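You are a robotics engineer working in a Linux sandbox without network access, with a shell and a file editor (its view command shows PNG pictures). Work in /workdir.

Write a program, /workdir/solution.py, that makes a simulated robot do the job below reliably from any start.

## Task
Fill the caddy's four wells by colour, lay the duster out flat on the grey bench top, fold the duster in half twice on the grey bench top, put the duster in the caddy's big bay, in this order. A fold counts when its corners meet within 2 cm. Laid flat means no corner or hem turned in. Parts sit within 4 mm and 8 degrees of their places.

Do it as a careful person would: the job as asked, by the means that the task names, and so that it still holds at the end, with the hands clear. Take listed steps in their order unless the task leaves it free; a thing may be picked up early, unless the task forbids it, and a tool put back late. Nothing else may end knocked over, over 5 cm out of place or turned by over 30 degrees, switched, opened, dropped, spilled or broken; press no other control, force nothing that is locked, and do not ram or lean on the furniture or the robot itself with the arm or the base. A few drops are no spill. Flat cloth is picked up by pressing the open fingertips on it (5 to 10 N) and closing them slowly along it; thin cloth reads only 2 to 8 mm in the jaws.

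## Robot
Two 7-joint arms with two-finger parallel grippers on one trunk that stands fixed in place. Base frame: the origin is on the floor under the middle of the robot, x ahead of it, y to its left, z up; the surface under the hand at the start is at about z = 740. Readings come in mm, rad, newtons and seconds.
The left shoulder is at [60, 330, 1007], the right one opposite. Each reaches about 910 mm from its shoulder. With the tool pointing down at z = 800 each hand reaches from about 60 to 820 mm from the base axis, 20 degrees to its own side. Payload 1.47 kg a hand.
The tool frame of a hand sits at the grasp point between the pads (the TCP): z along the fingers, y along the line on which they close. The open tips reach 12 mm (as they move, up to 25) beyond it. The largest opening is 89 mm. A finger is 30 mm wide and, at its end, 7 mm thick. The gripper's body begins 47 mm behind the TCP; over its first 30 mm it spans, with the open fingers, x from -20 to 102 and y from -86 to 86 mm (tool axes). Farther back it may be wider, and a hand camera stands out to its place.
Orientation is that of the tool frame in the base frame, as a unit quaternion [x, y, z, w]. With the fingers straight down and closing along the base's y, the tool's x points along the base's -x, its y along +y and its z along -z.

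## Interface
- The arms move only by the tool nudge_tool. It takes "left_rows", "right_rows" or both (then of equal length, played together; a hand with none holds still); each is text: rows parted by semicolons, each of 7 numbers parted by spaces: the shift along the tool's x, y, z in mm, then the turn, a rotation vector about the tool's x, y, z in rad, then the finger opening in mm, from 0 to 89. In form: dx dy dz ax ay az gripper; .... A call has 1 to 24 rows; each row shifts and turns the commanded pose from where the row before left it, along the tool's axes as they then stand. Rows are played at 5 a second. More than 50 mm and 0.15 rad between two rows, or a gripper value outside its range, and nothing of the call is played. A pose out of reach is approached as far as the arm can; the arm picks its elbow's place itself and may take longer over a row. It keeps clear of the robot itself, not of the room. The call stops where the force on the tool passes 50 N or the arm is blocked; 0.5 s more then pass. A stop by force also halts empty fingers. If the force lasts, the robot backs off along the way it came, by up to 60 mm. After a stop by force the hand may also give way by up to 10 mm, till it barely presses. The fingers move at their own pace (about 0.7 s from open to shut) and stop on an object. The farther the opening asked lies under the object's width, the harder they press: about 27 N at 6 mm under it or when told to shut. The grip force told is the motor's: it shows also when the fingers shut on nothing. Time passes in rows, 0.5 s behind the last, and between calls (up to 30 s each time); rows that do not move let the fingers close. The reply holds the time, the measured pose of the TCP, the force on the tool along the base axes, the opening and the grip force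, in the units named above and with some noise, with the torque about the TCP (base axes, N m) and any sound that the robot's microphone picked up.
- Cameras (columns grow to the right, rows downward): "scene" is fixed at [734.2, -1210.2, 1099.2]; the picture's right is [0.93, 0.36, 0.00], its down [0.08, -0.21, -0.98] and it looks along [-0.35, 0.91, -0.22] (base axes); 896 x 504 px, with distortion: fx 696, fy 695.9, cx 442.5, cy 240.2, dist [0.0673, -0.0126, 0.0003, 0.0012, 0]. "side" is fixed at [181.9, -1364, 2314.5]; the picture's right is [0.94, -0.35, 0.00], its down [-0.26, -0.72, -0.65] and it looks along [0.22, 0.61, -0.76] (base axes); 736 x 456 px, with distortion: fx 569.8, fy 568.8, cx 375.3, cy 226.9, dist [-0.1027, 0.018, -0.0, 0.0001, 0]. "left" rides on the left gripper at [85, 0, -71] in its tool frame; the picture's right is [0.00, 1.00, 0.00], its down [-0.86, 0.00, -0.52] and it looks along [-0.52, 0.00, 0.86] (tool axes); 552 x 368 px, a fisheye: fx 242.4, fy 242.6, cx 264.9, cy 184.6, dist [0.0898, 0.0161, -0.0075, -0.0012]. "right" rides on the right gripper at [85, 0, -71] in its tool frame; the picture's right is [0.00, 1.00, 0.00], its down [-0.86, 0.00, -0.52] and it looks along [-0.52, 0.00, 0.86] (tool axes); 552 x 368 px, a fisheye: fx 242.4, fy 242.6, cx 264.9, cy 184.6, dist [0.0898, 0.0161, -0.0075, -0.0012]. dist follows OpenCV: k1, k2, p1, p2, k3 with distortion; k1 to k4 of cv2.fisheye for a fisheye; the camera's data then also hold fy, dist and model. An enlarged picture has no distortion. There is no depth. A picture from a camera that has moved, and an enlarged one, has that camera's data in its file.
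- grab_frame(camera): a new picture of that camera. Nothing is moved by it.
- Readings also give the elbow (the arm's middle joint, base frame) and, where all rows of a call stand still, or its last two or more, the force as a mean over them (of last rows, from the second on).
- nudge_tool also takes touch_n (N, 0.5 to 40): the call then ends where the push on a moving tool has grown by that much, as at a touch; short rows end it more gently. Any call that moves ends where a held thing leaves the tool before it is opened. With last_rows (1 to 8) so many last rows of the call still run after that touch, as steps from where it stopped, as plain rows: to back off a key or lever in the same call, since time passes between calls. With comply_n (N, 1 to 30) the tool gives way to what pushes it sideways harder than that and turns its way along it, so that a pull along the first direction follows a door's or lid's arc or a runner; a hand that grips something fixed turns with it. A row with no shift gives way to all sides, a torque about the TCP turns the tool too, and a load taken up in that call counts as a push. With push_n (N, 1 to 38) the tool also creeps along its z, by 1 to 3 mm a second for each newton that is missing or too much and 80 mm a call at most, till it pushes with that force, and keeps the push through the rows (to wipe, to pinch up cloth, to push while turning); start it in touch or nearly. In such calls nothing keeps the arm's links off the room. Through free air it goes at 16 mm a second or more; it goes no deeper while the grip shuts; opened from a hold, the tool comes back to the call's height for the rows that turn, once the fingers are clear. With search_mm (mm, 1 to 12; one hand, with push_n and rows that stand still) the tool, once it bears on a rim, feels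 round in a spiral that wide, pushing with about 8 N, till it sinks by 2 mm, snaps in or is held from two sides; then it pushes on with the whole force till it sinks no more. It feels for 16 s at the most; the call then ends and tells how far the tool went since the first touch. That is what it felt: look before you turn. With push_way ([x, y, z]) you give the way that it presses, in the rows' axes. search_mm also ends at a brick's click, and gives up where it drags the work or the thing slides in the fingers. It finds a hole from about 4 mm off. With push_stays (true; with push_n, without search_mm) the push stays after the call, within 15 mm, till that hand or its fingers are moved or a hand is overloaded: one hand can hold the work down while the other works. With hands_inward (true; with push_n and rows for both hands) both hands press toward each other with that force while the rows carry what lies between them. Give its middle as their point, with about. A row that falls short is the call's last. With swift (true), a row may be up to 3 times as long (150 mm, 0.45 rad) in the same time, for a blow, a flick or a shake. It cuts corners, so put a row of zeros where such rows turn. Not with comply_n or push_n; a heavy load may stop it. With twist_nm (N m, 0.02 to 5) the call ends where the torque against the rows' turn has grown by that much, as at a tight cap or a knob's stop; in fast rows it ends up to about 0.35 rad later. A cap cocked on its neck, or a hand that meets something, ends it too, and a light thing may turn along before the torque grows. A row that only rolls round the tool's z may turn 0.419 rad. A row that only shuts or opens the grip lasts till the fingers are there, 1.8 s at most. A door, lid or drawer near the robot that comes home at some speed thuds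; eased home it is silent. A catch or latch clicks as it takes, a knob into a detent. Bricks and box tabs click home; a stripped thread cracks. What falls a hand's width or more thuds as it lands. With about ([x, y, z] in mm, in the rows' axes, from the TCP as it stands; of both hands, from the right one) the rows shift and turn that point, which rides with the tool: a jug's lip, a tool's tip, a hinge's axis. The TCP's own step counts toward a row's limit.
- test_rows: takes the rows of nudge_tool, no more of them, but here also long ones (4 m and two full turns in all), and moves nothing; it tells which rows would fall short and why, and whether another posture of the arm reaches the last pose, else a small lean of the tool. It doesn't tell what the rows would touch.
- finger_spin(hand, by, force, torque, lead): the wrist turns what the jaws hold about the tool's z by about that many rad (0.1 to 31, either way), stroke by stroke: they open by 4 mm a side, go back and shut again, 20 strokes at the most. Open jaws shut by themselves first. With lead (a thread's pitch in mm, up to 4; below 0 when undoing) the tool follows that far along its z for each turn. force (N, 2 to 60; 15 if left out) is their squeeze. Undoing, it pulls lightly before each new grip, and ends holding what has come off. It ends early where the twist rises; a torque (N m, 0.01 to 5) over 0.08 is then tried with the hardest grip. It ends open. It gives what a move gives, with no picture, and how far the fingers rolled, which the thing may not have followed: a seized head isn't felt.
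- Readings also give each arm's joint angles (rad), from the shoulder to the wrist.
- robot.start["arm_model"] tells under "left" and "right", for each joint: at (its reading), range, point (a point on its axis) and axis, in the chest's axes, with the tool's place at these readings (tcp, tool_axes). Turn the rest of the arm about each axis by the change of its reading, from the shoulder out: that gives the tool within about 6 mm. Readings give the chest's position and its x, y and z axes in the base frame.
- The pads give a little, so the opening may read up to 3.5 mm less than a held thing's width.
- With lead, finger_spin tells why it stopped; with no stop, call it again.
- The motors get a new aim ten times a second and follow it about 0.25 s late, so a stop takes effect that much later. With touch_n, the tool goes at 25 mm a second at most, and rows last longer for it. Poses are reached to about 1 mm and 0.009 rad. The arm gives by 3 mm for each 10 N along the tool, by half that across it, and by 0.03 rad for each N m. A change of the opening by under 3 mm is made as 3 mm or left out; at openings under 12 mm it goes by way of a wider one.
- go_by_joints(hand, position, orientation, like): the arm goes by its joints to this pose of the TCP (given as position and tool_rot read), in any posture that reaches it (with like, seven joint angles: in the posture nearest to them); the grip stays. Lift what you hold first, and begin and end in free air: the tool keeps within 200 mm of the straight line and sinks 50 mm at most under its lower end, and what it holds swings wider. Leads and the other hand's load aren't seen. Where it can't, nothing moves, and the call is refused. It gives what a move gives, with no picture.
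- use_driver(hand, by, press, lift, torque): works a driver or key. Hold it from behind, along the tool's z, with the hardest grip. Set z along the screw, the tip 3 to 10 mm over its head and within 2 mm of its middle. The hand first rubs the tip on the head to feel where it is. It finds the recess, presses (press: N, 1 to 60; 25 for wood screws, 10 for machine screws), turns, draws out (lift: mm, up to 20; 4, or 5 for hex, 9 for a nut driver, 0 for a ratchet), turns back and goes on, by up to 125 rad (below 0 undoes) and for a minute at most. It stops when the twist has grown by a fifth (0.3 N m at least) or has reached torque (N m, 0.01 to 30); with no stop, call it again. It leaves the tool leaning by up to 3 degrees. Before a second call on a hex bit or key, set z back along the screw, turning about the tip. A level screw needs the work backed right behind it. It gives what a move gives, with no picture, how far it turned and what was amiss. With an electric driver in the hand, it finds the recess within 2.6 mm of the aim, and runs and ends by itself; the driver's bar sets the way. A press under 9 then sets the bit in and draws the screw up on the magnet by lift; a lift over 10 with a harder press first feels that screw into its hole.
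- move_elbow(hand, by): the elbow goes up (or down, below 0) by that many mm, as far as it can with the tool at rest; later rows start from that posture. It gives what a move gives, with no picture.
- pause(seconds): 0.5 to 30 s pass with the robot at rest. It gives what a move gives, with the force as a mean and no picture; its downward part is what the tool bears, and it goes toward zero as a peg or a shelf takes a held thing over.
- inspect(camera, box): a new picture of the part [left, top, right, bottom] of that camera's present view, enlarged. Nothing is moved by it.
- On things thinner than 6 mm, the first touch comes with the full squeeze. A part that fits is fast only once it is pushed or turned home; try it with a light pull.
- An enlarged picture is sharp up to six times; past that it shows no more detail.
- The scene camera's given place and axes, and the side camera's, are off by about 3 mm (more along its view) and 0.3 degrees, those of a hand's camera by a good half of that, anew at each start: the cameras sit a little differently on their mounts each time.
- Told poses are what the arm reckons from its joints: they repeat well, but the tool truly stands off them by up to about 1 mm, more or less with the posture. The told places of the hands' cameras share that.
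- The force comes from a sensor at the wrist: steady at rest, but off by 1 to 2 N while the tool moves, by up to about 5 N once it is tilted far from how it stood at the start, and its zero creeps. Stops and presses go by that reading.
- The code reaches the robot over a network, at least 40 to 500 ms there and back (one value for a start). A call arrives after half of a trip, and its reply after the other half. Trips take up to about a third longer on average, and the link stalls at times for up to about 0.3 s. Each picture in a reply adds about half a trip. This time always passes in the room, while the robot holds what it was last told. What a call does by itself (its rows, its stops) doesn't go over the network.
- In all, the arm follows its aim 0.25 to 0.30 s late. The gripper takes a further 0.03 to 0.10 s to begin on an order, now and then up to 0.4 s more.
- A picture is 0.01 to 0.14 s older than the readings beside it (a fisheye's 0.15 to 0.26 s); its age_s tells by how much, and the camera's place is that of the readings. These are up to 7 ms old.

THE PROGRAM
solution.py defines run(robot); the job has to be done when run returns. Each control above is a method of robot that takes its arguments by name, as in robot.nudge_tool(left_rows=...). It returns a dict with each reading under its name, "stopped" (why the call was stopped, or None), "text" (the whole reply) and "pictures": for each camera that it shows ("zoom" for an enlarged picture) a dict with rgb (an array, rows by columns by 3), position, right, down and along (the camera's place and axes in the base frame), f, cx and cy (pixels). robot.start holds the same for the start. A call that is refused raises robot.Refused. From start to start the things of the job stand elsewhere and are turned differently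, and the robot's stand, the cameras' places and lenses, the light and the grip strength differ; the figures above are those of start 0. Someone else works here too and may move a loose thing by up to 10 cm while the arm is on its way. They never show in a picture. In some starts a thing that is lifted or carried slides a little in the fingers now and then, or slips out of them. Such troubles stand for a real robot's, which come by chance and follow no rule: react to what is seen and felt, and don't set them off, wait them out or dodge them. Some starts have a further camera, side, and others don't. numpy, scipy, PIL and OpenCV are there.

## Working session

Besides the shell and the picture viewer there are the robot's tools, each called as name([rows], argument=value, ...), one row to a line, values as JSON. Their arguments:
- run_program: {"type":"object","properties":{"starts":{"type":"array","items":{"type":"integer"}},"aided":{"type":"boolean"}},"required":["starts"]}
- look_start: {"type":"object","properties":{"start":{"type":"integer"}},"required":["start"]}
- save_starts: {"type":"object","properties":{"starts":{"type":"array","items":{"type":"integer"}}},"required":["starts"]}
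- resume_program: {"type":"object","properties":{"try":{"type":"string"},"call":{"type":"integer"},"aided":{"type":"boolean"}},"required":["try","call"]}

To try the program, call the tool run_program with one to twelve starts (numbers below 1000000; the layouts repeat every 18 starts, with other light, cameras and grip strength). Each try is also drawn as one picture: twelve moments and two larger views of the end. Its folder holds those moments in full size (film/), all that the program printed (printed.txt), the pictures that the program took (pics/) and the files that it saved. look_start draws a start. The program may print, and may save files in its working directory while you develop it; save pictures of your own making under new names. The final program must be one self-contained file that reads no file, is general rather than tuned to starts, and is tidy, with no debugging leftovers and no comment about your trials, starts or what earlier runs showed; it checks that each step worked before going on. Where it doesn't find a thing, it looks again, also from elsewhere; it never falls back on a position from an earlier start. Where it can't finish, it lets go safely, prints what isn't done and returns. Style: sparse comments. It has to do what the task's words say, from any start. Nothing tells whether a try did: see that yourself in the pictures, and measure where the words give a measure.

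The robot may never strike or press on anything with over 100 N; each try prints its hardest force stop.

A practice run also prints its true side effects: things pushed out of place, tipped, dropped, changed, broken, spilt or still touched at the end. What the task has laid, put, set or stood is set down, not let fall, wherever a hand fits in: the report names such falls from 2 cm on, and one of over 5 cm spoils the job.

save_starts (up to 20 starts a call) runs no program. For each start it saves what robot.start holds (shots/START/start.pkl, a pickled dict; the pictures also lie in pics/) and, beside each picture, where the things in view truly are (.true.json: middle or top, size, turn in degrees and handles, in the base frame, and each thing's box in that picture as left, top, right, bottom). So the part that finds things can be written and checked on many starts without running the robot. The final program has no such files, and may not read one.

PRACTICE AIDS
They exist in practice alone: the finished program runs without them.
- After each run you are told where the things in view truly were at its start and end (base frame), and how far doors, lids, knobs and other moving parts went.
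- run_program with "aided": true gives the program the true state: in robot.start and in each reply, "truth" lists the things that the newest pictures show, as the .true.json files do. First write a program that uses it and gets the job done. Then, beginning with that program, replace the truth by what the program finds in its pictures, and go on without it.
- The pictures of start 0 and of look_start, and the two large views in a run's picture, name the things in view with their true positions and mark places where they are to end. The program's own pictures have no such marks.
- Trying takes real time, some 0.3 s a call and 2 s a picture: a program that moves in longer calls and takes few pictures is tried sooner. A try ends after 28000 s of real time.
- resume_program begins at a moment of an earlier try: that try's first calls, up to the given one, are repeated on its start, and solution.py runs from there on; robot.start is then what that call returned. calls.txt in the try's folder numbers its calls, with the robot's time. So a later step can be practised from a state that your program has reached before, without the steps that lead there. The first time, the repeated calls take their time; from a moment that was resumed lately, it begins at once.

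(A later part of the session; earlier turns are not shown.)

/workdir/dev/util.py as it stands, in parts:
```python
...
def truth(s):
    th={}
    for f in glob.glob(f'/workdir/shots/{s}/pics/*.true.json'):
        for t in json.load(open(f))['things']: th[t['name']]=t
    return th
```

```bash
cd /workdir/dev; cat b_see.py c_wells.py
```

```text
# ---------------------------------------------------------------- the caddy and the things for its wells

CADDY_TOP, CADDY_FLOOR = 30.0, 3.5
# parts: bottom, top, lower radius, upper radius, shade; grip: height of the TCP on the thing; ring: its well's ring
THINGS = {
    'red': dict(name='polish jar', grip=60, width=45, ring=24.3, parts=[
        (0, 24, 22, 22, 'pale'), (24, 43, 22, 22, 'red'), (43, 57, 22.5, 22.5, 'red')]),
    'green': dict(name='dust brush', grip=62, width=18, ring=11.2, parts=[
        (0, 65, 9, 9, 'green'), (65, 75, 8.3, 8.3, None), (75, 92, 7.3, 10, 'dark'), (92, 100, 10, 6, 'dark')]),
    'yellow': dict(name='swab tube', grip=98, width=27, ring=15.2, parts=[
        (0, 29, 13, 13, 'pale'), (29, 77, 13, 13, 'yellow'), (77, 84, 13, 13, 'pale'), (84, 98, 13.5, 13.5, 'yellow')]),
    'blue': dict(name='screen spray', grip=88, width=34, ring=19.3, parts=[
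        (0, 33, 17, 17, 'pale'), (33, 80, 17, 17, 'blue'), (80, 84, 17, 17, 'pale'), (84, 95, 17, 9, 'pale'),
        (95, 107, 10, 10, 'blue'), (107, 120, 6.5, 6.5, 'pale')]),
}
for _t in THINGS.values():
    _t['height'] = _t['parts'][-1][1]
    _t['radius'] = _t['parts'][0][2]
SHADES = ['none', 'pale', 'dark', 'red', 'green', 'yellow', 'blue']
CIRCLE = np.array([way(a) for a in range(0, 360, 15)])


def outline_of(cam, colour, foot, axis):
    """The thing's parts as polygons in a picture, the farthest first."""
    u = unit(np.cross(axis, vec(0.6, 0.8, 0.1)))
    ring = CIRCLE @ np.array([u, np.cross(axis, u)])
    eye = (cam['position'] - foot) @ axis
    parts = sorted(THINGS[colour]['parts'], key=lambda s: -abs((s[0] + s[1]) / 2 - eye))
    rims = np.array([[foot + z0 * axis + r0 * ring, foot + z1 * axis + r1 * ring] for z0, z1, r0, r1, _ in parts])
    return [(uv.reshape(-1, 2), part[4]) for uv, part in zip(project(cam, rims), parts)]


def likeness(pic, colour, foot, axis, window, hidden=None):
    """Overlap (0 to 1) between the thing's colours, drawn at this pose, and those seen in a window of the picture."""
    (u0, v0), (u1, v1) = window
    drawn = np.zeros((v1 - v0, u1 - u0), np.uint8)
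    for uv, shade in outline_of(pic, colour, foot, axis):
        hull = cv2.convexHull(np.clip((uv - (u0, v0)) * 16, -1e6, 1e6).astype(np.int32))
        cv2.fillConvexPoly(drawn, hull, SHADES.index(shade or 'none'), shift=4)
    shared = either = 0
    for shade in {colour} | ({'dark'} if colour == 'green' else set()):
        a, b = drawn == SHADES.index(shade), pic['masks'][shade][v0:v1, u0:u1]
        if hidden is not None:
            a, b = a & ~hidden[v0:v1, u0:u1], b & ~hidden[v0:v1, u0:u1]
        shared, either = shared + np.count_nonzero(a & b), either + np.count_nonzero(a | b)
    return shared / max(either, 1)


def window_round(pic, colour, foot, axis, spare):
    uv = np.vstack([p for p, _ in outline_of(pic, colour, foot, axis)])
    pad = spare * pic['f'] / norm(foot + 40 * axis - pic['position']) + 2
    size = np.array(pic['rgb'].shape[1::-1])
    lo = np.clip(uv.min(0) - pad, 0, size - 2).astype(int)
    return lo, np.clip(uv.max(0) + pad, lo + 1, size).astype(int)


def climb(score, x, steps, finest):
    """Pattern search for the best score."""
    x, steps = np.array(x, float), np.array(steps, float)
    best = score(x)
    for _ in range(60):
        moved = False
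        for i, sign in itertools.product(range(len(x)), (1, -1)):
            y = x.copy()
            y[i] += sign * steps[i]
            value = score(y)
            if value > best + 1e-6:
                x, best, moved = y, value, True
        if not moved:
            if steps[0] <= finest:
                break
            steps /= 2
    return x, best


def finger_mask(pic):
    """The gripper's own black parts: dark patches that run into the picture's border."""
    labels, _ = ndimage.label(pic['masks']['dark'])
    edge = np.unique(np.r_[labels[-1], labels[:, 0], labels[:, -1]])
    return np.isin(labels, edge[edge > 0])


def blobs(mask, least):
    n, labels, stats, middles = cv2.connectedComponentsWithStats(mask.astype(np.uint8))
    return [(labels == i, middles[i]) for i in 1 + np.argsort(-stats[1:, 4])[:8] if stats[i, 4] >= least]


def fit_upright(pic, colour, xy, level=0.0, finest=0.5):
    hidden = finger_mask(pic)
    for step in (6.0, 1.0):
        window = window_round(pic, colour, at(xy, level), UP, 14 if step > 1 else 8)
        xy, score = climb(lambda v: likeness(pic, colour, at(v, level), UP, window, hidden), xy, (step, step),
                          max(finest, step / 4) if step > 1 else finest)
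    return xy, score


def find_upright(pic, colour, on_bench):
    """The best standing match in a picture, as (place, likeness)."""
    parts = [s for s in THINGS[colour]['parts'] if s[4] == colour]
    best = None, 0.0
    for _, middle in blobs(ndimage.binary_closing(pic['masks'][colour], iterations=2), 12):
        for height in {(parts[0][0] + parts[0][1]) / 2, (parts[-1][0] + parts[-1][1]) / 2}:
            xy = on_level(pic, middle, height)
            if on_bench(xy):
                best = max(best, fit_upright(pic, colour, xy), key=lambda f: f[1])
    return best


def caddy_candidates(pic):
    plan = Plan((650, -150), (400, 550), 4.0, CADDY_TOP / 2)
    patches = blobs(ndimage.binary_opening(plan.take(pic, pic['masks']['navy']) > 0.5, iterations=2), 800)
    patches.sort(key=lambda b: abs(math.log(b[0].sum() * plan.cell ** 2 / (200 * 260))))
    return [plan.xy[mask].mean(0) for mask, _ in patches[:3]]


def find_ring(pic, colour, near, within):
    """The middle of a well's coloured ring and the share of the ring that shows."""
    radius = THINGS[colour]['ring']
    plan = Plan(near, within + radius, 1.0, CADDY_TOP)
    seen, navy = plan.take(pic, pic['masks'][colour]), plan.take(pic, pic['masks']['navy'])
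    k = int((radius + 8) / plan.cell)
    r = np.hypot(*np.mgrid[-k:k + 1, -k:k + 1]) * plan.cell

    def share(image, zone):
        return cv2.filter2D(image, -1, (zone / zone.sum()).astype(np.float32))
    score = share(seen, abs(r - radius) < 1.3) - share(seen, abs(r - radius) > 4)
    score *= share(navy, (r > radius + 3) & (r < radius + 8)) > 0.3
    xy = plan.xy[np.unravel_index(score.argmax(), score.shape)]
    points = on_level(pic, np.argwhere(pic['masks'][colour])[:, ::-1], CADDY_TOP)
    for band in (3.5, 2.5, 2.0):
        points = points[abs(np.linalg.norm(points - xy, axis=1) - radius) < band + 1]
        if len(points) < 12 or score.max() < 0.1:
            return None, 0.0
        xy = optimize.least_squares(lambda v: np.linalg.norm(points - v[:2], axis=1) - v[2], [*xy, radius],
                                    bounds=([-2e3, -2e3, radius - 0.6], [2e3, 2e3, radius + 0.6])).x[:2]
    d = points - xy
    return xy, len(np.unique((np.arctan2(d[:, 1], d[:, 0]) + np.pi) * 12 // np.pi % 24)) / 24


def find_front_edge(pic, y0, y1):
    """x of the bench's front edge, where its pale top gives way to the floor."""
    plan = Plan((450, (y0 + y1) / 2), (300, (y1 - y0) / 2), 2.0, 0)
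    hue, sat, val = pic['hsv']
    pale = plan.take(pic, (val > 0.72) & (sat < 0.13)) > 0.5
    floor = plan.take(pic, (val > 0.2) & (val < 0.95) & ((val < 0.72) | (sat > 0.13)) & (sat < 0.42)) > 0.5
    k = np.r_[np.ones(12), np.zeros(13)]
    step = (ndimage.correlate1d(floor.astype(float), k, 0, mode='constant')
            * ndimage.correlate1d(pale.astype(float), k[::-1], 0, mode='constant')).mean(1) / 144
    return (plan.xy[step.argmax(), 0, 0], step.max())


# ---------------------------------------------------------------- the bench

class Bench:
    """What is known of the bench: its front edge and the caddy."""

    def __init__(self, rig):
        self.rig = rig
        self.wells = {}
        self.ahead = self.bay = self.front = None

    def survey(self, y, x=490.0, h='right'):
        self.rig.move({h: (at((x, y), 340), tool(0, 31), 89)})
        return self.rig.picture(h)

    def find_caddy(self, guesses):
        """Looks at each likely place from above, till the row of rings shows."""
        rig = self.rig
        for guess in guesses:
            R = tool(0, 31)
            p = rig.over('right', guess + (45, 0), 260, R)
            p[0] = min(p[0], 720)
            rig.move({'right': (p, R, 89)})
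            pic = rig.close_up('right', disc(guess + (40, 0), 160, CADDY_TOP))
            rings = {c: find_ring(pic, c, guess, 160) for c in THINGS}
            rings = {c: xy for c, (xy, share) in rings.items() if share > 0.5}
            if self.set_wells(rings, guess):
                return True
        return False

    def set_wells(self, rings, middle):
        known = self.wells
        if len(rings) < len(THINGS):
            shared = [c for c in rings if c in known]
            if len(shared) < 2:
                return False
            a, b = shared[0], shared[-1]
            M = turn(UP, heading(rings[b] - rings[a]) - heading(known[b] - known[a]))[:2, :2]
            rings = {c: rings.get(c, rings[a] + M @ (known[c] - known[a])) for c in known}
        ends = max(itertools.combinations(rings.values(), 2), key=lambda e: norm(e[0] - e[1]))
        ahead, centre = perp(unit(ends[1] - ends[0])), (ends[0] + ends[1]) / 2
        if abs(norm(ends[1] - ends[0]) - 140) > 25 or max(abs((xy - centre) @ ahead) for xy in rings.values()) > 4:
            return False
        self.ahead = ahead * np.sign((centre - middle) @ ahead)
        self.wells = rings
        self.bay = centre - 130 * self.ahead + 3 * unit(rings['red'] - rings['blue'])
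        return True

    def locate(self):
        for y in (None, -250, -450, -50):
            pic = self.rig.first['right'] if y is None and not self.wells else self.survey(y or -300)
            if self.find_caddy(caddy_candidates(pic)):
                return
        raise GiveUp('the caddy was not found')

    def from_caddy(self, xy):
        """Distance to the caddy's outer wall, below zero inside it."""
        d = np.asarray(xy) - (self.bay + 32 * self.ahead)
        return np.maximum(abs(d @ self.ahead) - 130, abs(d @ perp(self.ahead)) - 100)

    def in_bay(self, xy):
        """Distance to the big bay's walls, below zero outside it."""
        d = np.asarray(xy) - self.bay
        return 95 - np.maximum(abs(d @ self.ahead), abs(d @ perp(self.ahead)))

    def room(self, points):
        """How far these points of a hand stay from the caddy and from what stands in its wells."""
        beside = np.maximum(self.from_caddy(points[:, :2]), self.in_bay(points[:, :2]))
        return min(clearance(points, self.wells), np.maximum(beside, points[:, 2] - BENCH - CADDY_TOP).min())

    def holds(self, xy):
        return -330 < xy[0] - self.bay[0] < 330 and -250 < xy[1] - self.bay[1] < 800


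# ---------------------------------------------------------------- filling the wells

def gripper_points(opening):
    w = opening / 2
    half = [(x, y, z) for x in (-15, 0, 15) for y, z in ((w, 24), (w + 7, 24), (w + 13, 11), (w, 0), (w + 13, -5))]
    half += [(x, y, z) for x in (-12, 12) for y, z in ((w + 20, -20), (w + 36, -38), (w + 52, -52))]
    half += [(x, y, -47) for x in (-20, 0, 20) for y in (0, 18, 36, 55)]
    half += [(x, y, z) for x in (-38, 38) for y in (0, 25, 50) for z in (-80, -115, -150, -190)]
    half += [(-62, 17, -80), (-62, 17, -125), (100, 15, -75), (85, 15, -55)]
    return np.vstack([half, np.array(half) * (1, -1, 1)]).astype(float)


def clearance(points, others):
    gaps = [np.maximum(np.linalg.norm(points[:, :2] - xy, axis=1) - THINGS[c]['radius'] - 1,
                       points[:, 2] - BENCH - THINGS[c]['height'] - CADDY_FLOOR).min() for c, xy in others.items()]
    return min(gaps, default=1e3)


class Wells:
    HAND = 'right'

    def __init__(self, rig, bench):
        self.rig, self.bench = rig, bench
        self.where, self.seated = {}, set()

    def sight(self, pics):
        for colour in set(THINGS) - self.seated:
            xy, score = max((find_upright(pic, colour, self.bench.holds) for pic in pics), key=lambda f: f[1])
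            log('sight', colour, xy, score)
            if score > 0.42:
                self.where[colour] = xy

    def search(self, colour):
        self.where.pop(colour, None)
        for dx, dy in ((-130, 100), (-130, -120), (-50, 300), (50, 0)):
            x, y = self.bench.bay + (dx, dy)
            self.sight([self.bench.survey(y, np.clip(x, 420, 600))])
            if colour in self.where:
                return True
        return False

    def others(self, colour):
        return {c: xy for c, xy in self.where.items() if c != colour}

    def plan_grasp(self, colour, xy):
        """The heading and lean that keep the hand clear of the neighbours, with the well in reach."""
        thing, chain, bench = THINGS[colour], self.rig.chain[self.HAND], self.bench
        points = gripper_points(thing['width'] + 22)
        p, well = at(xy, thing['grip']), at(bench.wells[colour], thing['grip'] + 50)
        straight = heading(p - chain.shoulder)
        options = []
        for lean, off in itertools.product(range(8, 49, 4), range(-100, 101, 10)):
            R = tool(straight + off, lean)
            spare = min(chain.spare(p, R), chain.spare(p + 110 * UP, R))
            if min(spare, chain.spare(well, tool(heading(bench.ahead), lean))) < 15:
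                continue
            hand = p + points @ R.T
            gap = min(clearance(hand, self.others(colour)),
                      np.maximum(bench.from_caddy(hand[:, :2]), hand[:, 2] - BENCH - CADDY_TOP).min() + 12)
            cost = 2 * max(0, 14 - gap) + 0.3 * max(0, 25 - gap) + 0.04 * abs(off) + 0.15 * abs(lean - 24) \
                + 0.1 * max(0, spare - 370)
            options.append((cost, straight + off, lean, gap))
        for _, yaw, lean, gap in sorted(options)[:25]:
            if chain.solve(p, tool(yaw, lean)) is not None:
                log('grasp plan', yaw, lean, gap)
                return yaw, lean, gap
        raise GiveUp('the %s is out of reach' % thing['name'])

    def pick(self, colour):
        """Takes a standing thing. Returns the lean of the tool and the thing's foot and axis in the tool's axes."""
        rig, h, thing = self.rig, self.HAND, THINGS[colour]
        xy = self.where[colour]
        for _ in range(4):
            yaw, lean, _ = self.plan_grasp(colour, xy)
            R = tool(yaw, lean)
            rig.move({h: (rig.over(h, xy, 168, R), R, 89)})
            pic = rig.close_up(h, disc(xy, 60, 0, thing['height']))
            seen, score = find_upright(pic, colour, self.bench.holds)
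            log('close look', seen, score)
            if score < 0.6:
                return None
            seen, score = fit_upright(pic, colour, seen, finest=0.12)
            shift, xy = norm(seen - xy), seen
            self.where[colour] = xy
            if shift < 9:
                break
        else:
            return None
        log('fine', xy, score, truth=thing['name'])
        p = at(xy, thing['grip'])
        rig.move({h: [(at(xy, 168), R, thing['width'] + 22), (at(xy, thing['height'] + 40),)]}, rest=0)
        if rig.move({h: (p, R)}, step=5, touch_n=5):
            log('blocked on the way down')
            rig.move({h: (at(xy, 168), R)})
            return None
        rig.trim(h, p, R)
        pic = rig.close_up(h, disc(xy, 40, 0, thing['height']))
        seen, score = fit_upright(pic, colour, xy, finest=0.12)
        log('between fingers', seen - xy, score)
        if score < 0.5 or norm(seen - xy) > 6:
            rig.move({h: (at(xy, 168), R)})
            return None
        rig.set_fingers(**{h: thing['width'] - 8})
        log('gripped', rig.width(h), rig.now[h + '_grip_force'], rig.force(h))
        if not self.in_hand(colour):
            rig.set_fingers(**{h: thing['width'] + 22})
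            rig.move({h: (at(xy, 168), R)})
            return None
        rig.close_up(h, disc(xy, 40, 0, thing['height']))
        p, R = rig.pose(h)
        foot = R.T @ (at(xy, 0) - p)
        foot[1] = 0
        return lean, foot, R.T @ UP

    def in_hand(self, colour):
        return abs(self.rig.width(self.HAND) - THINGS[colour]['width'] + 1) < 5.5

    def carry_height(self, colour, a, b, foot, yaws, lean):
        """How high the thing's foot has to be to pass everything on the way."""
        thing = THINGS[colour]
        points = gripper_points(thing['width'])
        for height in (48, 75, 105):
            gaps = []
            for t in np.linspace(0, 1, 16):
                R, base = tool(yaws[0] + t * (yaws[1] - yaws[0]), lean), at(a + t * (b - a), height)
                swept = np.vstack([base + (points - foot) @ R.T, disc(base[:2], thing['radius'], height)])
                gaps.append(clearance(swept, self.others(colour)))
            if min(gaps) > min(18, gaps[0] - 1, gaps[-1] - 1):
                return height
        return 138

    def put(self, colour, lean, foot, axis):
        rig, h, thing, bench = self.rig, self.HAND, THINGS[colour], self.bench
        p, R0 = rig.pose(h)
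        yaw = heading(bench.ahead)
        R = tool(yaw, lean)
        near = bench.wells[colour] - 78 * bench.ahead
        height = self.carry_height(colour, self.where[colour], near, foot, (heading(R0[:, 0]), yaw), lean)
        del self.where[colour]
        why = rig.move({h: [(p + height * UP,), (at(near, height) - R @ foot, R), (at(near, 48) - R @ foot,)]}, step=30)
        log('carried', height, why, rig.width(h), rig.now[h + '_elbow'])
        if why or not self.in_hand(colour):
            return False
        pic = rig.close_up(h, np.vstack([disc(bench.wells[colour], 36, CADDY_TOP), disc(near, 30, 48, 48 + thing['height'])]))
        well, share = find_ring(pic, colour, bench.wells[colour], 30)
        log('well', well, share, None if well is None else well - bench.wells[colour], truth=thing['name'])
        if share < 0.5:
            return False
        bench.wells[colour] = well
        rig.move({h: [(at(well, 48) - R @ foot,), (at(well, CADDY_TOP + 4) - R @ foot,)]}, step=25)
        for _ in range(3):
            p, Q = rig.pose(h)
            miss = at(well, CADDY_TOP + 4) - (p + Q @ foot)
            if norm(miss[:2]) < 0.3:
                break
            rig.move({h: (p + miss,)})
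        log('over the well', miss, rig.force(h))

        def depth():
            p, Q = rig.pose(h)
            return (p + Q @ foot)[2] - BENCH
        why = rig.move({h: (rig.pose(h)[0] + (CADDY_FLOOR - 3 - depth()) * UP,)}, step=3, touch_n=4, rest=0)
        log('lowered', depth(), rig.force(h), why and why[:40])
        if depth() > CADDY_FLOOR + 3:
            p, Q = rig.pose(h)
            rig.nudge({h: [(p, Q, rig.opening[h])] * 4}, push_n=10, search_mm=4, push_way=(Q.T @ -UP).round(3).tolist())
            log('searched', depth(), rig.pose(h)[0] - p, rig.force(h), rig.now['stopped'], rig.now['text'].split('\n')[:2], rig.now['text'].split('\n')[-2:])
        rig.set_fingers(**{h: thing['width'] + 6})
        p, Q = rig.pose(h)
        rig.move({h: [(at(p, thing['height'] + 40),), (at(p, 175),)]}, step=20)
        pic = rig.close_up(h, disc(well, 50, 0, thing['height']))
        seen, score = fit_upright(pic, colour, well, CADDY_FLOOR)
        log('seated?', seen - well, score, truth=thing['name'])
        self.where[colour] = well
        self.seated.add(colour)
        return True

    def fill(self):
        self.sight(list(self.rig.first.values()))
        for colour in THINGS:
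            for _ in range(4):
                if colour not in self.where and not self.search(colour):
                    break
                held = self.pick(colour)
                if held is None:
                    self.search(colour)
                elif self.put(colour, *held):
                    break
                else:
                    p, _ = self.rig.pose(self.HAND)
                    self.rig.move({self.HAND: (at(p, 200),)})
```

```bash
cd /workdir/dev; cat d_outline.py dbg.py m1.py m2.py mk.sh rows.py mont.py util.py; ls ../runs | tail -30
```

```text
# ---------------------------------------------------------------- the duster's outline

DUSTER = 300.0


def fit_line(points):
    middle = points.mean(0)
    d = np.linalg.svd(points - middle, full_matrices=False)[2][0]
    return middle, d * np.sign(d @ (points[-1] - points[0]))


def cross(a, b):
    return a[..., 0] * b[..., 1] - a[..., 1] * b[..., 0]


class Tip:
    """A convex corner of an outline, with the straight runs that leave it."""

    def __init__(self, rim, i):
        self.index, self.xy = i, rim[i]
        sides = [rim[(i + s * np.arange(len(rim) // 2)) % len(rim)] for s in (-1, 1)]
        lines = [fit_line(side[4:24]) for side in sides]
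        self.back, self.forth = lines[0][1], lines[1][1]
        self.angle = math.degrees(math.acos(np.clip(self.back @ self.forth, -1, 1)))
        self.inward = unit(self.back + self.forth)
        self.rough = max(abs(cross(d, side[4:24] - m)).max() for side, (m, d) in zip(sides, lines))
        meet = lines[0][0] + self.back * cross(lines[1][0] - lines[0][0], self.forth) / (cross(self.back, self.forth) + 1e-9)
        self.blunt = norm(meet - self.xy)
        self.square = math.exp(-((self.angle - 88) / 19) ** 2 - (self.blunt / 14) ** 2 - (self.rough / 6) ** 2)
        self.runs = []
        for side, (m, d) in zip(sides, lines):
            astray = abs(cross(d, side[10:] - m)) > 3 + 0.05 * np.arange(len(side) - 10) * 2
            self.runs.append((2.0 * (10 + np.argmax(astray)) - 8, d))


class Site:
    """A point of the rim that a hand might take, with the ways in which the rim runs on from it."""

    def __init__(self, outline, i, tip=None):
        self.xy, self.clean, self.square = outline.rim[i], outline.clean[i], tip.square if tip else 0.0
        self.back, self.forth = (tip.back, tip.forth) if tip else (-outline.forth[i], outline.forth[i])
        self.inward, self.sharp = outline.inward[i], bool(tip) and tip.angle < 75
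        self.aside = min([norm(self.xy - t.xy) for t in outline.tips if t.angle < 112], default=110)
        shade = [outline.halo[(i + s * np.arange(10, 60)) % len(outline.rim)].mean() for s in (-1, 1)]
        self.fold = perp(self.inward) * np.sign(shade[0] - shade[1]) if tip and abs(shade[0] - shade[1]) > 0.03 else None


class Outline:
    """The duster's rim as seen from above, counter-clockwise with a point every 2 mm."""

    def __init__(self, plan, mask):
        contour = max(cv2.findContours(mask.astype(np.uint8), cv2.RETR_EXTERNAL, cv2.CHAIN_APPROX_NONE)[0], key=len)
        rim = ndimage.gaussian_filter1d(plan.xy[contour[:, 0, 1], contour[:, 0, 0]], 1.2, axis=0, mode='wrap')
        if cross(rim, np.roll(rim, -1, 0)).sum() < 0:
            rim = rim[::-1]
        rim = np.vstack([rim, rim[:1]])
        run = np.r_[0, np.cumsum(np.linalg.norm(np.diff(rim, axis=0), axis=1))]
        self.rim = rim = np.stack([np.interp(np.arange(0, run[-1], 2.0), run, c) for c in rim.T], 1)
        self.plan, self.mask = plan, ndimage.binary_fill_holes(mask)
        self.share = self.mask.sum() * plan.cell ** 2 / DUSTER ** 2
        self.middle = plan.xy[self.mask].mean(0)
        a, b = rim - np.roll(rim, 10, 0), np.roll(rim, -10, 0) - rim
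        bend = np.arctan2(cross(a, b), (a * b).sum(1))
        peaks = (bend > 0.5) & (bend == ndimage.maximum_filter1d(bend, 21, mode='wrap'))
        self.tips = [Tip(rim, i) for i in np.flatnonzero(peaks)]
        self.forth = np.array([unit(d) for d in np.roll(rim, -7, 0) - np.roll(rim, 7, 0)])
        self.inward = self.forth[:, ::-1] * (-1, 1)

    def judge(self, red, bare):
        """Rates the rim: a single flat layer darkens the bench beside it hardly at all and has no edges behind it."""
        def blur(image, where, mm):
            weight = cv2.GaussianBlur(where.astype(np.float32), (0, 0), mm / self.plan.cell)
            return cv2.GaussianBlur(image * where, (0, 0), mm / self.plan.cell) / (weight + 1e-6)
        away = ndimage.distance_transform_edt(~self.mask) * self.plan.cell
        lit = self.plan.read(blur(red, bare & (away > 20) & (away < 45), 14), self.rim - 22 * self.inward)
        beside = np.mean([self.plan.read(red, self.rim - d * self.inward) for d in (4, 5, 6, 7)], 0)
        self.halo = ndimage.uniform_filter1d(np.clip(1 - beside / (lit + 1e-6), 0, 0.3) + (lit < 20), 9, mode='wrap')
        shade = blur(np.log(red + 8), ndimage.binary_erosion(self.mask, iterations=2), 1.6)
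        steep = np.hypot(*np.gradient(shade, self.plan.cell)) > 0.011
        self.creases = steep & ndimage.binary_erosion(self.mask, iterations=4)
        self.ruffled = blur(self.creases.astype(np.float32), self.mask, 11)
        behind = self.plan.read(self.ruffled, self.rim + 16 * self.inward)
        self.clean = ndimage.uniform_filter1d(np.exp(-(self.halo / 0.105) ** 2), 19, mode='wrap') * np.exp(-behind / 0.3)

    def sites(self):
        plain = [i for i in range(0, len(self.rim), 7) if all(norm(self.rim[i] - t.xy) > 30 for t in self.tips)]
        return [Site(self, t.index, t) for t in self.tips] + [Site(self, i) for i in plain]

    def covers(self, xy):
        return self.plan.read(self.mask, np.atleast_2d(xy)) > 0.5

    def box(self):
        """The corners of the smallest rectangle round the rim."""
        return cv2.boxPoints(cv2.minAreaRect(self.rim.astype(np.float32))).astype(float)

    def size(self):
        box = self.box()
        return sorted((norm(box[1] - box[0]), norm(box[2] - box[1])))

    def sides(self):
        """The middles of the four sides of a roughly rectangular rim, counter-clockwise."""
        n = len(self.rim)
        ends = sorted(np.linalg.norm(self.rim - c, axis=1).argmin() for c in self.box())
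        return [self.rim[(a + np.arange((b - a) % n + 1)) % n] for a, b in zip(ends, ends[1:] + ends[:1])]

    def lines(self):
        return [fit_line(side[len(side) // 8:-len(side) // 8]) for side in self.sides()]

    def rectangle(self):
        """The lengths of the four straightened sides, and how far the rim falls short of their corners."""
        if min(map(len, self.sides())) < 16:
            return [0.0] * 4, [DUSTER] * 4
        lines = self.lines()
        corners = [m + d * cross(n - m, e) / (cross(d, e) + 1e-9) for (m, d), (n, e) in zip(lines, lines[1:] + lines[:1])]
        return ([norm(a - b) for a, b in zip(corners, corners[1:] + corners[:1])],
                [np.linalg.norm(self.rim - c, axis=1).min() for c in corners])


def find_duster(pic, near, half=360):
    """The duster's outline in a picture from above, and whether all of it shows."""
    plan = Plan(near, half, 1.5, 1.0)
    seen = ndimage.binary_opening(plan.take(pic, pic['masks']['orange']) > 0.5)
    patches = blobs(ndimage.binary_closing(seen, iterations=2), 1500)
    if not patches:
        return None, False
    sat = plan.take(pic, pic['hsv'][1])
    mask = max(patches, key=lambda b: np.maximum(sat[b[0]] - 0.55, 0).sum())[0]
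    open_view = plan.take(pic, ~finger_mask(pic)) > 0.5
    open_view[[0, -1]] = open_view[:, [0, -1]] = False
    outline = Outline(plan, mask)
    outline.judge(plan.take(pic, pic['rgb'][..., 0]), plan.take(pic, pic['masks']['pale']) > 0.9)
    return outline, np.count_nonzero(ndimage.binary_dilation(mask, iterations=3) & ~open_view) < 12


import time as _time
_T0 = _time.time()
_DBG = dict(rig=None, truth={})
np.set_printoptions(precision=1, suppress=True, linewidth=200)


def fmt(v):
    if isinstance(v, (float, np.floating)):
        return '%.2f' % v if abs(v) < 10 else '%.1f' % v
    if isinstance(v, (list, tuple)):
        return '(' + ' '.join(fmt(x) for x in v) + ')'
    return str(v)


def log(*a, truth=None):
    rig = _DBG['rig']
    a = [fmt(v) for v in a]
    t = _DBG['truth'].get(truth)
    if t:
        a += ['| TRUE', ' '.join('%d,%d,%d' % tuple(c) for c in t.get('own_corners') or [t['centre']]), t.get('lies_open') or t.get('tilt')]
    with open('log.txt', 'a') as f:
        print('[%d %.0fs %.0fw]' % (_DBG['n'], rig.now.get('time', 0) if rig else 0, _time.time() - _T0), *a, file=f)


class Spy:
    def __init__(self, robot):
        self._r = robot
        self.start, self.Refused = robot.start, robot.Refused
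        _DBG['n'] = 0
        if robot.start.get('time', 1) != 0:
            import pickle
            self.start = dict(robot.pause(seconds=0.5))
            self.start['arm_model'] = robot.start.get('arm_model') or pickle.load(open('/workdir/shots/0/start.pkl', 'rb'))['arm_model']
            self.start['pictures'] = {h: robot.grab_frame(camera=h)['pictures'][h] for h in HANDS}
        self._note(robot.start)

    def _note(self, r):
        for t in r.get('truth', []):
            _DBG['truth'][t['name']] = t

    def __getattr__(self, name):
        def call(**kw):
            r = getattr(self._r, name)(**kw)
            _DBG['n'] += 1
            self._note(r)
            if r.get('pictures'):
                with open('pics.txt', 'a') as f:
                    import glob, json
                    rig = _DBG['rig']
                    print(json.dumps(dict(n=_DBG['n'], file=sorted(glob.glob('pics/*.png'))[-1], cam=kw.get('camera'), truth=r.get('truth'),
                                          now={k: v for k, v in (rig.now if rig else {}).items() if k.endswith(('position', 'rot', 'width'))})), file=f)
            extra = [l for l in r['text'].split('\n') if not l.startswith(('time', 'left_', 'right_', 'chest', 'left joints', 'right joints', 'taken')) and 'times; it has' not in l and 'stops so far' not in l]
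            extra = [l for l in extra if 'as much as was asked' not in l]
            text = ' / '.join(extra)[:260]
            if text and text not in _DBG.setdefault('said', set()):
                _DBG['said'].add(text)
                log('   !', name, text)
            return r
        return call


def show(o, holds=(), tag=''):
    _DBG['k'] = _DBG.get('k', 0) + 1
    pic, plan = _DBG['pic'], Plan(o.middle, 230, 1.15, 1.0)
    im = np.dstack([plan.take(pic, pic['rgb'][..., c]) for c in (2, 1, 0)]).astype(np.uint8)[::-1, ::-1].copy()

    def px(xy):
        ij = (np.asarray(xy[:2]) - plan.origin) / plan.cell
        return int(plan.shape[1] - 1 - ij[1]), int(plan.shape[0] - 1 - ij[0])
    for p, d, c in zip(o.rim[::3], o.inward[::3], o.clean[::3]):
        if c > 0.25:
            cv2.line(im, px(p - 9 * d), px(p - (9 + 14 * c) * d), (0, 170, 0) if c > 0.6 else (0, 200, 220), 2)
    for k in holds:
        c = way(k.yaw + 90)
        for s in (-1, 1):
            m = k.xy + s * (k.opening / 2 + 3) * c
            cv2.line(im, px(m - 15 * perp(c)), px(m + 15 * perp(c)), (255, 0, 0) if k.hand == 'left' else (255, 255, 0), 5)
    for i, c in enumerate(_DBG['truth'].get('duster', {}).get('own_corners', [])):
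        cv2.circle(im, px(c), 4, (0, 0, 0), -1)
        cv2.putText(im, 'ABCD'[i], px(np.array(c[:2]) - (0, 5)), 0, 0.7, (0, 0, 0), 2)
    cv2.putText(im, '%.2f %s' % (o.share, tag), (4, 392), 0, 0.85, (160, 0, 0), 2)
    cv2.imwrite('v%02d_%d.png' % (_DBG['k'], _DBG['n']), im)
    log('>>', tag)


def snap(tag, holds, size=230):
    rig = _DBG['rig']
    if 'scene' not in _DBG:
        _DBG['scene'] = rig.robot.start['pictures'].get('scene') or rig.robot.grab_frame(camera='scene')['pictures']['scene']
    sc = _DBG['scene']
    c = np.mean([rig.pose(k.hand)[0] for k in holds], 0)
    c[2] = (c[2] + BENCH) / 2 + 20
    u = project(sc, c)
    r = sc['f'] * size / norm(c - sc['position'])
    box = np.clip(np.r_[u - r, u + r], 0, [896, 504, 896, 504]).astype(int).tolist()
    im = rig.robot.inspect(camera='scene', box=box)['pictures']['zoom']['rgb']
    _DBG['k'] = _DBG.get('k', 0) + 1
    cv2.imwrite('v%02d_%d_%s.png' % (_DBG['k'], _DBG['n'], tag), im[..., ::-1])
    log(tag, truth='duster')


_sort_colours = sort_colours


def sort_colours(pic, grey):
    _DBG['pic'] = pic
    return _sort_colours(pic, grey)


def spread_of():
    c = np.array(_DBG['truth'].get('duster', {}).get('own_corners', np.zeros((4, 3))))
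    return sorted(round(norm(a - b)) for a, b in itertools.combinations(c, 2))


def run(robot):
    rig = _DBG['rig'] = Rig(Spy(robot))
    bench = Bench(rig)
    log(rig.swing('left', at((400, 400), 330), tool(0, 15)), rig.now['left_joint angles'])
    log(rig.swing('right', at((490, -300), 340), tool(0, 31)), rig.now['right_joint angles'])
    bench.locate()
    log('bay', bench.bay, bench.ahead, bench.wells)
    Wells(rig, bench).fill()
    bench.survey(bench.bay[1] + 200)


def fake_bench(rig):
    T = _DBG['truth']
    bx, by = T['grey bench top']['top'][:2]
    top = max(T[n]['centre'][1] for n in ('polish jar', 'dust brush', 'swab tube', 'screen spray') if n in T)
    b = Bench(rig)
    b.bay, b.ahead, b.front, b.caddy_side = vec(bx - 147, by - 345), vec(1, 0), bx - 340, max(by - 245, top + 25)
    b.wells = {c: b.bay + (130, y) for c, y in zip(THINGS, (-66.5, -16.5, 24.5, 72.4))}
    return b


def run(robot):
    rig = _DBG['rig'] = Rig(Spy(robot))
    d = Duster(rig, fake_bench(rig))
    d.near = vec(*_DBG['truth']['duster']['centre'][:2])
    for h in HANDS:
        rig.swing(h, *rig.parked(h)[:2])
    log('place', d.place)
    if d.lay_flat():
        for step in (d.fold_first, d.fold_second, d.stow):
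            if not step():
                break
            o = d.look()
            log('after', step.__name__, o.share, o.size(), spread_of(), truth='duster')
#!/bin/bash
cd /workdir/dev; cat "$@" > /workdir/solution.py; python3 -m py_compile /workdir/solution.py && date
import sys,glob,cv2,numpy as np,os,re
# rows.py cell maxcols pattern-exclude run dirs...
cell,cols,ex=int(sys.argv[1]),int(sys.argv[2]),sys.argv[3]
rows=[]
for r in sys.argv[4:]:
    fs=[f for f in sorted(glob.glob(r+'/v*.png')) if not re.search(ex,os.path.basename(f))]
    for k in range(0,len(fs),cols):
        c=np.zeros((cell,cols*cell,3),np.uint8)
        for j,f in enumerate(fs[k:k+cols]):
            a=cv2.imread(f); s=cell/max(a.shape[:2]); a=cv2.resize(a,None,fx=s,fy=s,interpolation=cv2.INTER_AREA)[:cell,:cell]
            cv2.putText(a,r.split('start')[-1]+':'+os.path.basename(f)[4:-4],(2,12),0,0.42,(0,255,255),1)
            c[:a.shape[0],j*cell:j*cell+a.shape[1]]=a
        rows.append(c)
cv2.imwrite('/workdir/v/a.png',np.vstack(rows))
import sys,glob,cv2,numpy as np,os
# usage: mont.py out cols cell files...
out,cols,cell=sys.argv[1],int(sys.argv[2]),int(sys.argv[3])
fs=sys.argv[4:]
ims=[]
for f in fs:
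    a=cv2.imread(f); s=cell/a.shape[1]
    a=cv2.resize(a,None,fx=s,fy=s,interpolation=cv2.INTER_AREA if s<1 else cv2.INTER_CUBIC)[:,:cell]
    p=f.split('/')
    cv2.putText(a,os.path.basename(f)[:-4] if len(set(os.path.dirname(x) for x in fs))==1 else p[-3 if p[-2] in('pics','film') else -2][:12]+'/'+p[-1][:-4],(3,14),0,0.45,(0,255,255),1)
    ims.append(a)
rows=[]
for i in range(0,len(ims),cols):
    r=ims[i:i+cols]; h=max(a.shape[0] for a in r)
    c=np.zeros((h,cols*cell,3),np.uint8)
    for j,a in enumerate(r): c[:a.shape[0],j*cell:j*cell+a.shape[1]]=a
    rows.append(c)
cv2.imwrite(out,np.vstack(rows))
import json,glob,os,sys,pickle
import numpy as np,cv2
np.set_printoptions(precision=1,suppress=True,linewidth=170)
def load(f):
    c=json.load(open(f[:-4]+'.json'))
    for k in ('position','right','down','along','dist'):
        if k in c: c[k]=np.array(c[k],float)
    c['rgb']=cv2.imread(f)[:,:,::-1].copy()
    return c
def truth(s):
    th={}
    for f in glob.glob(f'/workdir/shots/{s}/pics/*.true.json'):
        for t in json.load(open(f))['things']: th[t['name']]=t
    return th
008_start3
008_start9
009_start9
010_start9
011_start9
012_start9
013_start0
013_start10
013_start11
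013_start12
013_start13
013_start15
013_start3
013_start9
014_start0
014_start10
014_start11
014_start12
014_start13
014_start15
014_start3
014_start9
015_start0
015_start10
015_start11
015_start12
015_start13
015_start15
015_start3
015_start9
```

View /workdir/start0/pics/000_scene.png

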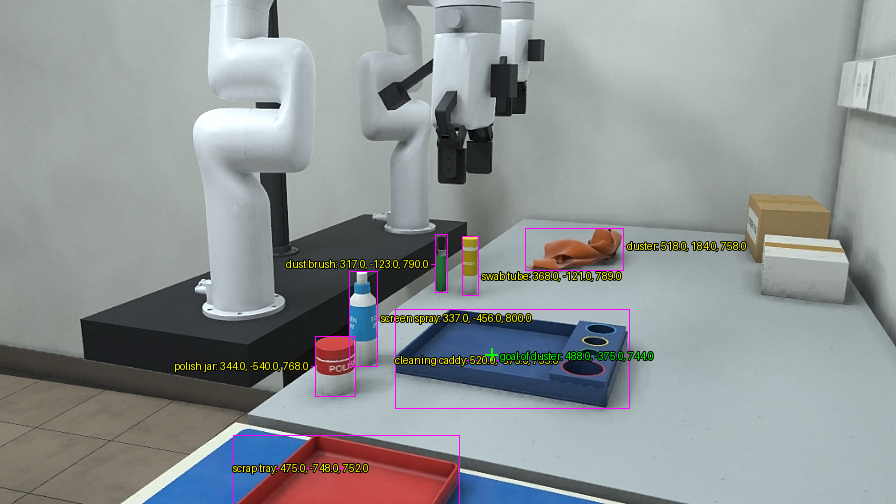

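```bash
cd /workdir; ls runs | head -30 | tr '\n' ' '; echo; for r in runs/007_*; do echo == $r; cut -c1-170 $r/log.txt | head -70; break; done; python3 -c "
import sys; sys.path.insert(0,'dev')
from util import *
for k,v in truth(0).items(): print(k, {a:b for a,b in v.items() if a not in ('name','box')})
"
```

```text
002_start0 003_start0 004_start0 005_start0 006_start0 006_start13 006_start16 006_start7 007_start0 007_start11 007_start14 007_start7 008_start0 008_start11 008_start12 008_start13 008_start3 008_start9 009_start9 010_start9 011_start9 012_start9 013_start0 013_start10 013_start11 013_start12 013_start13 013_start15 013_start3 013_start9 
== runs/007_start0
[1 3s 5w] True [-0.229, -0.663, -0.012, 2.402, 0.061, 1.152, -0.255]
[2 7s 10w] True [0.065, -0.557, 0.019, 2.438, -0.052, 0.723, 0.113]
[4 9s 14w] bay [ 489.2 -374.7] [ 1. -0.] {'red': array([ 619. , -441.7]), 'green': array([ 619.1, -391.6]), 'yellow': array([ 619.3, -350.5]), 'blue': array([ 619.4, -302
[4 9s 14w] sight green [ 316.9 -121.7] 0.66
[4 9s 14w] sight blue [ 335.4 -458.4] 0.89
[4 9s 14w] sight yellow [ 368.1 -118.9] 0.84
[4 9s 14w] sight red [ 341.1 -540.2] 0.91
[4 9s 14w] grasp plan 63.23 28 24.97
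[6 12s 19w] close look [ 345.  -538.5] 0.98
[6 12s 19w] fine [ 344.9 -538.8] 0.99 | TRUE [344.0, -540.0, 768.0] 0
[12 19s 31w] between fingers [0.2 0.3] 0.96
[13 22s 34w] gripped 44.80 26.30 [-0.1 -0.1  0.7]
[15 22s 42w]    ! nudge_tool stopped in row 15 (right hand): the held thing left the tool; the commanded pose is now the measured one
[15 26s 42w] carried 105 stopped in row 15 (right hand): the held thing left the tool; the commanded pose is now the measured one 36.60 [147.1, -315.9, 1291.1]
[18 29s 48w] sight green [ 318.9 -116.6] 0.69
[18 29s 48w] sight blue [ 612.6 -300.8] 0.31
[18 29s 48w] sight yellow [ 370.  -115.9] 0.72
[18 29s 48w] sight red [ 481.1 -295.3] 0.59
[18 29s 48w] grasp plan 4.74 20 14.32
[20 32s 52w] close look [ 482.4 -299. ] 0.62
[20 32s 52w] fine [ 482.4 -299.1] 0.62 | TRUE [494.0, -300.0, 766.0] 89
[26 40s 62w] between fingers [9.  1.5] 0.46
[29 43s 69w] sight green [ 317.1 -114.9] 0.70
[29 43s 69w] sight blue [ 612.9 -301.2] 0.31
[29 43s 69w] sight yellow [ 371.8 -118. ] 0.68
[29 43s 69w] sight red [ 481.5 -296.4] 0.60
[29 43s 69w] grasp plan 4.59 20 14.32
[31 45s 73w] close look [ 482.1 -298.8] 0.62
[31 45s 73w] fine [ 482.3 -298.8] 0.62 | TRUE [494.0, -300.0, 766.0] 89
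[37 53s 82w] between fingers [9. 0.] 0.46
[40 57s 88w] sight green [ 320.5 -117.4] 0.63
[40 57s 88w] sight blue [ 612.3 -300.6] 0.29
[40 57s 88w] sight yellow [ 369.6 -115.5] 0.70
[40 57s 88w] sight red [ 481.5 -296.1] 0.60
[40 57s 88w] grasp plan 4.63 20 14.32
[42 59s 91w] close look [ 482.1 -299.1] 0.62
[42 59s 91w] fine [ 482.4 -299.1] 0.62 | TRUE [494.0, -300.0, 766.0] 89
[45 64s 98w] between fingers [10.5  2. ] 0.46
[48 67s 104w] sight green [ 320.1 -117.9] 0.69
[48 67s 104w] sight blue [ 612.6 -300.9] 0.32
[48 67s 104w] sight yellow [ 371.3 -116.7] 0.71
[48 67s 104w] sight red [ 482.4 -296. ] 0.59
[48 67s 104w] grasp plan -0.77 8 23.64
[50 70s 108w] close look None 0.00
[52 73s 112w] sight green [ 318.  -115.3] 0.72
[52 73s 112w] sight blue [ 613.3 -300.8] 0.33
[52 73s 112w] sight yellow [ 369.4 -116.7] 0.70
[52 73s 112w] sight red [ 483.4 -296.7] 0.59
[52 73s 113w] grasp plan -0.21 8 24.12
[54 76s 117w] close look None 0.00
[56 79s 121w] sight green [ 318.4 -116.4] 0.70
[56 79s 121w] sight blue [ 612.3 -300.6] 0.30
[56 79s 121w] sight yellow [ 370.9 -114.5] 0.70
[56 79s 121w] sight red [ 482.5 -296.9] 0.60
[56 79s 121w] grasp plan -0.39 8 24.66
[58 82s 126w] close look None 0.00
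[60 84s 131w] sight green [ 318.6 -115.9] 0.72
[60 84s 131w] sight blue [ 612.7 -301.6] 0.29
[60 84s 131w] sight yellow [ 370.3 -116.9] 0.71
[60 84s 131w] sight red [ 481.5 -297.8] 0.60
[60 84s 131w] grasp plan -0.34 8 24.53
[62 87s 135w] close look None 0.00
[64 90s 140w] sight green [ 317.8 -115.7] 0.70
[64 90s 140w] sight blue [ 612.3 -301.5] 0.30
[64 90s 140w] sight yellow [ 371.  -115.2] 0.69
[64 90s 140w] sight red [ 482.6 -296.7] 0.62
[64 90s 140w] grasp plan 4.66 20 31.83
[66 92s 143w] close look [ 369.6 -120.2] 0.98
[66 92s 143w] fine [ 369.4 -120.3] 0.99 | TRUE [368.0, -121.0, 789.0] 0
[72 100s 153w] between fingers [-0.1  0.2] 0.92
screen spray {'centre': [337.0, -456.0, 800.0], 'size': [34.0, 34.0, 120.0], 'yaw': 122.0, 'tilt': 0, 'foot_top_z': [740.0, 860.0]}
swab tube {'centre': [368.0, -121.0, 789.0], 'size': [27.0, 27.0, 98.0], 'yaw': -180.0, 'tilt': 0, 'foot_top_z': [740.0, 838.0]}
dust brush {'centre': [317.0, -123.0, 790.0], 'size': [20.0, 20.0, 100.0], 'yaw': -99.0, 'tilt': 0, 'foot_top_z': [740.0, 840.0]}
polish jar {'centre': [344.0, -540.0, 768.0], 'size': [45.0, 45.0, 57.0], 'yaw': 64.0, 'tilt': 0, 'foot_top_z': [740.0, 797.0]}
duster {'centre': [518.0, 184.0, 758.0], 'corners': [[579.0, 229.0, 774.0], [544.0, 277.0, 747.0], [414.0, 86.0, 741.0], [437.0, 58.0, 752.0]], 'top_z': 799.0, 'own_corners': [[518.0, 269.0, 756.0], [561.0, 202.0, 741.0], [414.0, 86.0, 741.0], [501.0, 249.0, 751.0]], 'lies_open': 0.25}
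grey bench top {'top': [635.0, -30.0, 740.0], 'size': [1180.0, 680.0], 'yaw': -90.0}
caddy's big bay {'top': [488.0, -375.0, 744.0], 'size': [194.0, 191.0], 'yaw': -90.0}
cleaning caddy {'centre': [520.0, -375.0, 755.0], 'size': [200.0, 260.0, 30.0], 'yaw': -90.0, 'tilt': 0, 'foot_top_z': [740.0, 770.0]}
scrap tray {'centre': [475.0, -748.0, 752.0], 'size': [150.0, 140.0, 20.0], 'yaw': 0.0, 'tilt': 0, 'foot_top_z': [742.0, 762.0]}
```

```bash
cd /workdir; ls runs/007_start0 runs/007_start14; for r in runs/007_start14 runs/007_start7; do echo == $r; grep -v sight $r/log.txt | cut -c1-150 | head -60; done; cat runs/007_start0/*.txt | grep -i -E "side effect|fall|drop|slip" | cut -c1-400 | head
```

```text
runs/007_start0:
calls.txt
film
film.png
log.txt
pics
pics.txt
printed.txt
solution.py

runs/007_start14:
calls.txt
film
film.png
log.txt
pics
pics.txt
printed.txt
solution.py
== runs/007_start14
[1 4s 5w] True [-0.243, -0.665, 0.002, 2.405, 0.066, 1.145, -0.262]
[2 8s 10w] True [0.089, -0.555, -0.002, 2.435, -0.072, 0.73, 0.129]
[4 10s 15w] bay [ 637.1 -176.2] [1. 0.] {'red': array([ 767.2, -242.2]), 'green': array([ 767.1, -192.4]), 'yellow': array([ 767.1, -151.5]), 'blue': 
[4 10s 15w] grasp plan 34.01 24 108.41
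[6 13s 21w] close look [712.9 115.9] 0.98
[6 13s 21w] fine [713.2 115.9] 0.98 | TRUE [714.0, 117.0, 768.0] 0
[12 21s 33w] between fingers [0. 0.] 0.00
== runs/007_start7
[1 3s 5w] True [-0.23, -0.667, -0.01, 2.405, 0.063, 1.147, -0.255]
[2 7s 9w] True [0.077, -0.56, 0.009, 2.44, -0.065, 0.724, 0.122]
[4 9s 15w] bay [ 686.3 -225.1] [ 1. -0.] {'red': array([ 816.2, -290.7]), 'green': array([ 816.3, -241.5]), 'yellow': array([ 816.3, -201.1]), 'blue':
[4 9s 15w] grasp plan 5.84 20 19.45
[6 12s 20w] close look [ 643.7 -368.2] 0.95
[6 12s 20w] fine [ 643.7 -367.9] 0.95 | TRUE [645.0, -368.0, 768.0] 0
[12 19s 32w] between fingers [3.  1.4] 0.88
[13 21s 35w] gripped 44.80 22.40 [ 0.4 -0.9 -0.5]
[15 23s 40w] carried 48 None 44.80 [270.0, -313.1, 1217.0]
[16 23s 41w] well [ 815.9 -291.8] 1.00 [-0.3 -1.1] | TRUE [738.0, -290.0, 816.0] 1
[20 28s 49w] over the well [0.5 0.5 0.3] [ 0.1 -0.8 -1.6]
[21 32s 53w] lowered 4.01 [ 0.8 -1.   1.9] None
[24 35s 59w] seated? [1.5 1. ] 0.89 | TRUE [816.0, -291.0, 772.0] 0
[24 35s 59w] grasp plan 20.03 24 28.18
[26 38s 64w] close look None 0.00
[30 42s 73w] grasp plan 19.15 24 26.57
[32 44s 78w] close look None 0.00
[36 48s 84w] grasp plan 19.61 24 28.18
[38 51s 89w] close look None 0.00
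[42 55s 96w] grasp plan 19.21 24 26.51
[44 58s 100w] close look None 0.00
[48 62s 107w] grasp plan -10.76 24 76.87
[50 64s 111w] close look [ 575.3 -432.5] 0.94
[50 64s 111w] fine [ 575.5 -432.5] 0.94 | TRUE [576.0, -433.0, 789.0] 0
[56 71s 120w] between fingers [ 1.2 -0.5] 0.83
[57 73s 122w] gripped 26.60 22.20 [-0.1 -1.2 -1.1]
[59 76s 130w] carried 48 None 26.60 [255.0, -270.9, 1224.0]
[60 76s 132w] well [ 816.4 -200.8] 1.00 [0.  0.3] | TRUE [739.0, -201.0, 838.0] 1
[64 81s 139w] over the well [-0.2  0.5 -0. ] [ 0.2 -0.7 -1.4]
[65 84s 143w] lowered 3.90 [-0.3 -1.4  2. ] None
[68 87s 148w] seated? [2.5 1.5] 0.86 | TRUE [818.0, -200.0, 793.0] 0
[68 87s 148w] grasp plan 32.10 24 94.77
[70 90s 152w] close look [627.9  29.6] 0.64
[70 90s 152w] fine [627.9  29.4] 0.65 | TRUE [628.0, 29.0, 800.0] 0
[76 98s 163w] between fingers [0.8 1. ] 0.70
[77 100s 165w] gripped 33.70 24.00 [ 0.4 -0.1 -0.8]
[79 103s 172w] carried 48 None 33.70 [257.9, -254.0, 1216.0]
[80 103s 173w] well [ 816.2 -151.8] 1.00 [-0.3  2.1] | TRUE [737.0, -154.0, 848.0] 1
[84 108s 181w] over the well [ 0.4 -0.3 -0.5] [ 0.1 -1.1 -1.8]
[85 111s 186w] lowered 4.20 [ 0.9 -1.2 -0.5] stopped in row 12 (right hand): the forc
[88 114s 191w] seated? [0. 1.] 0.54 | TRUE [815.0, -152.0, 804.0] 0
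```

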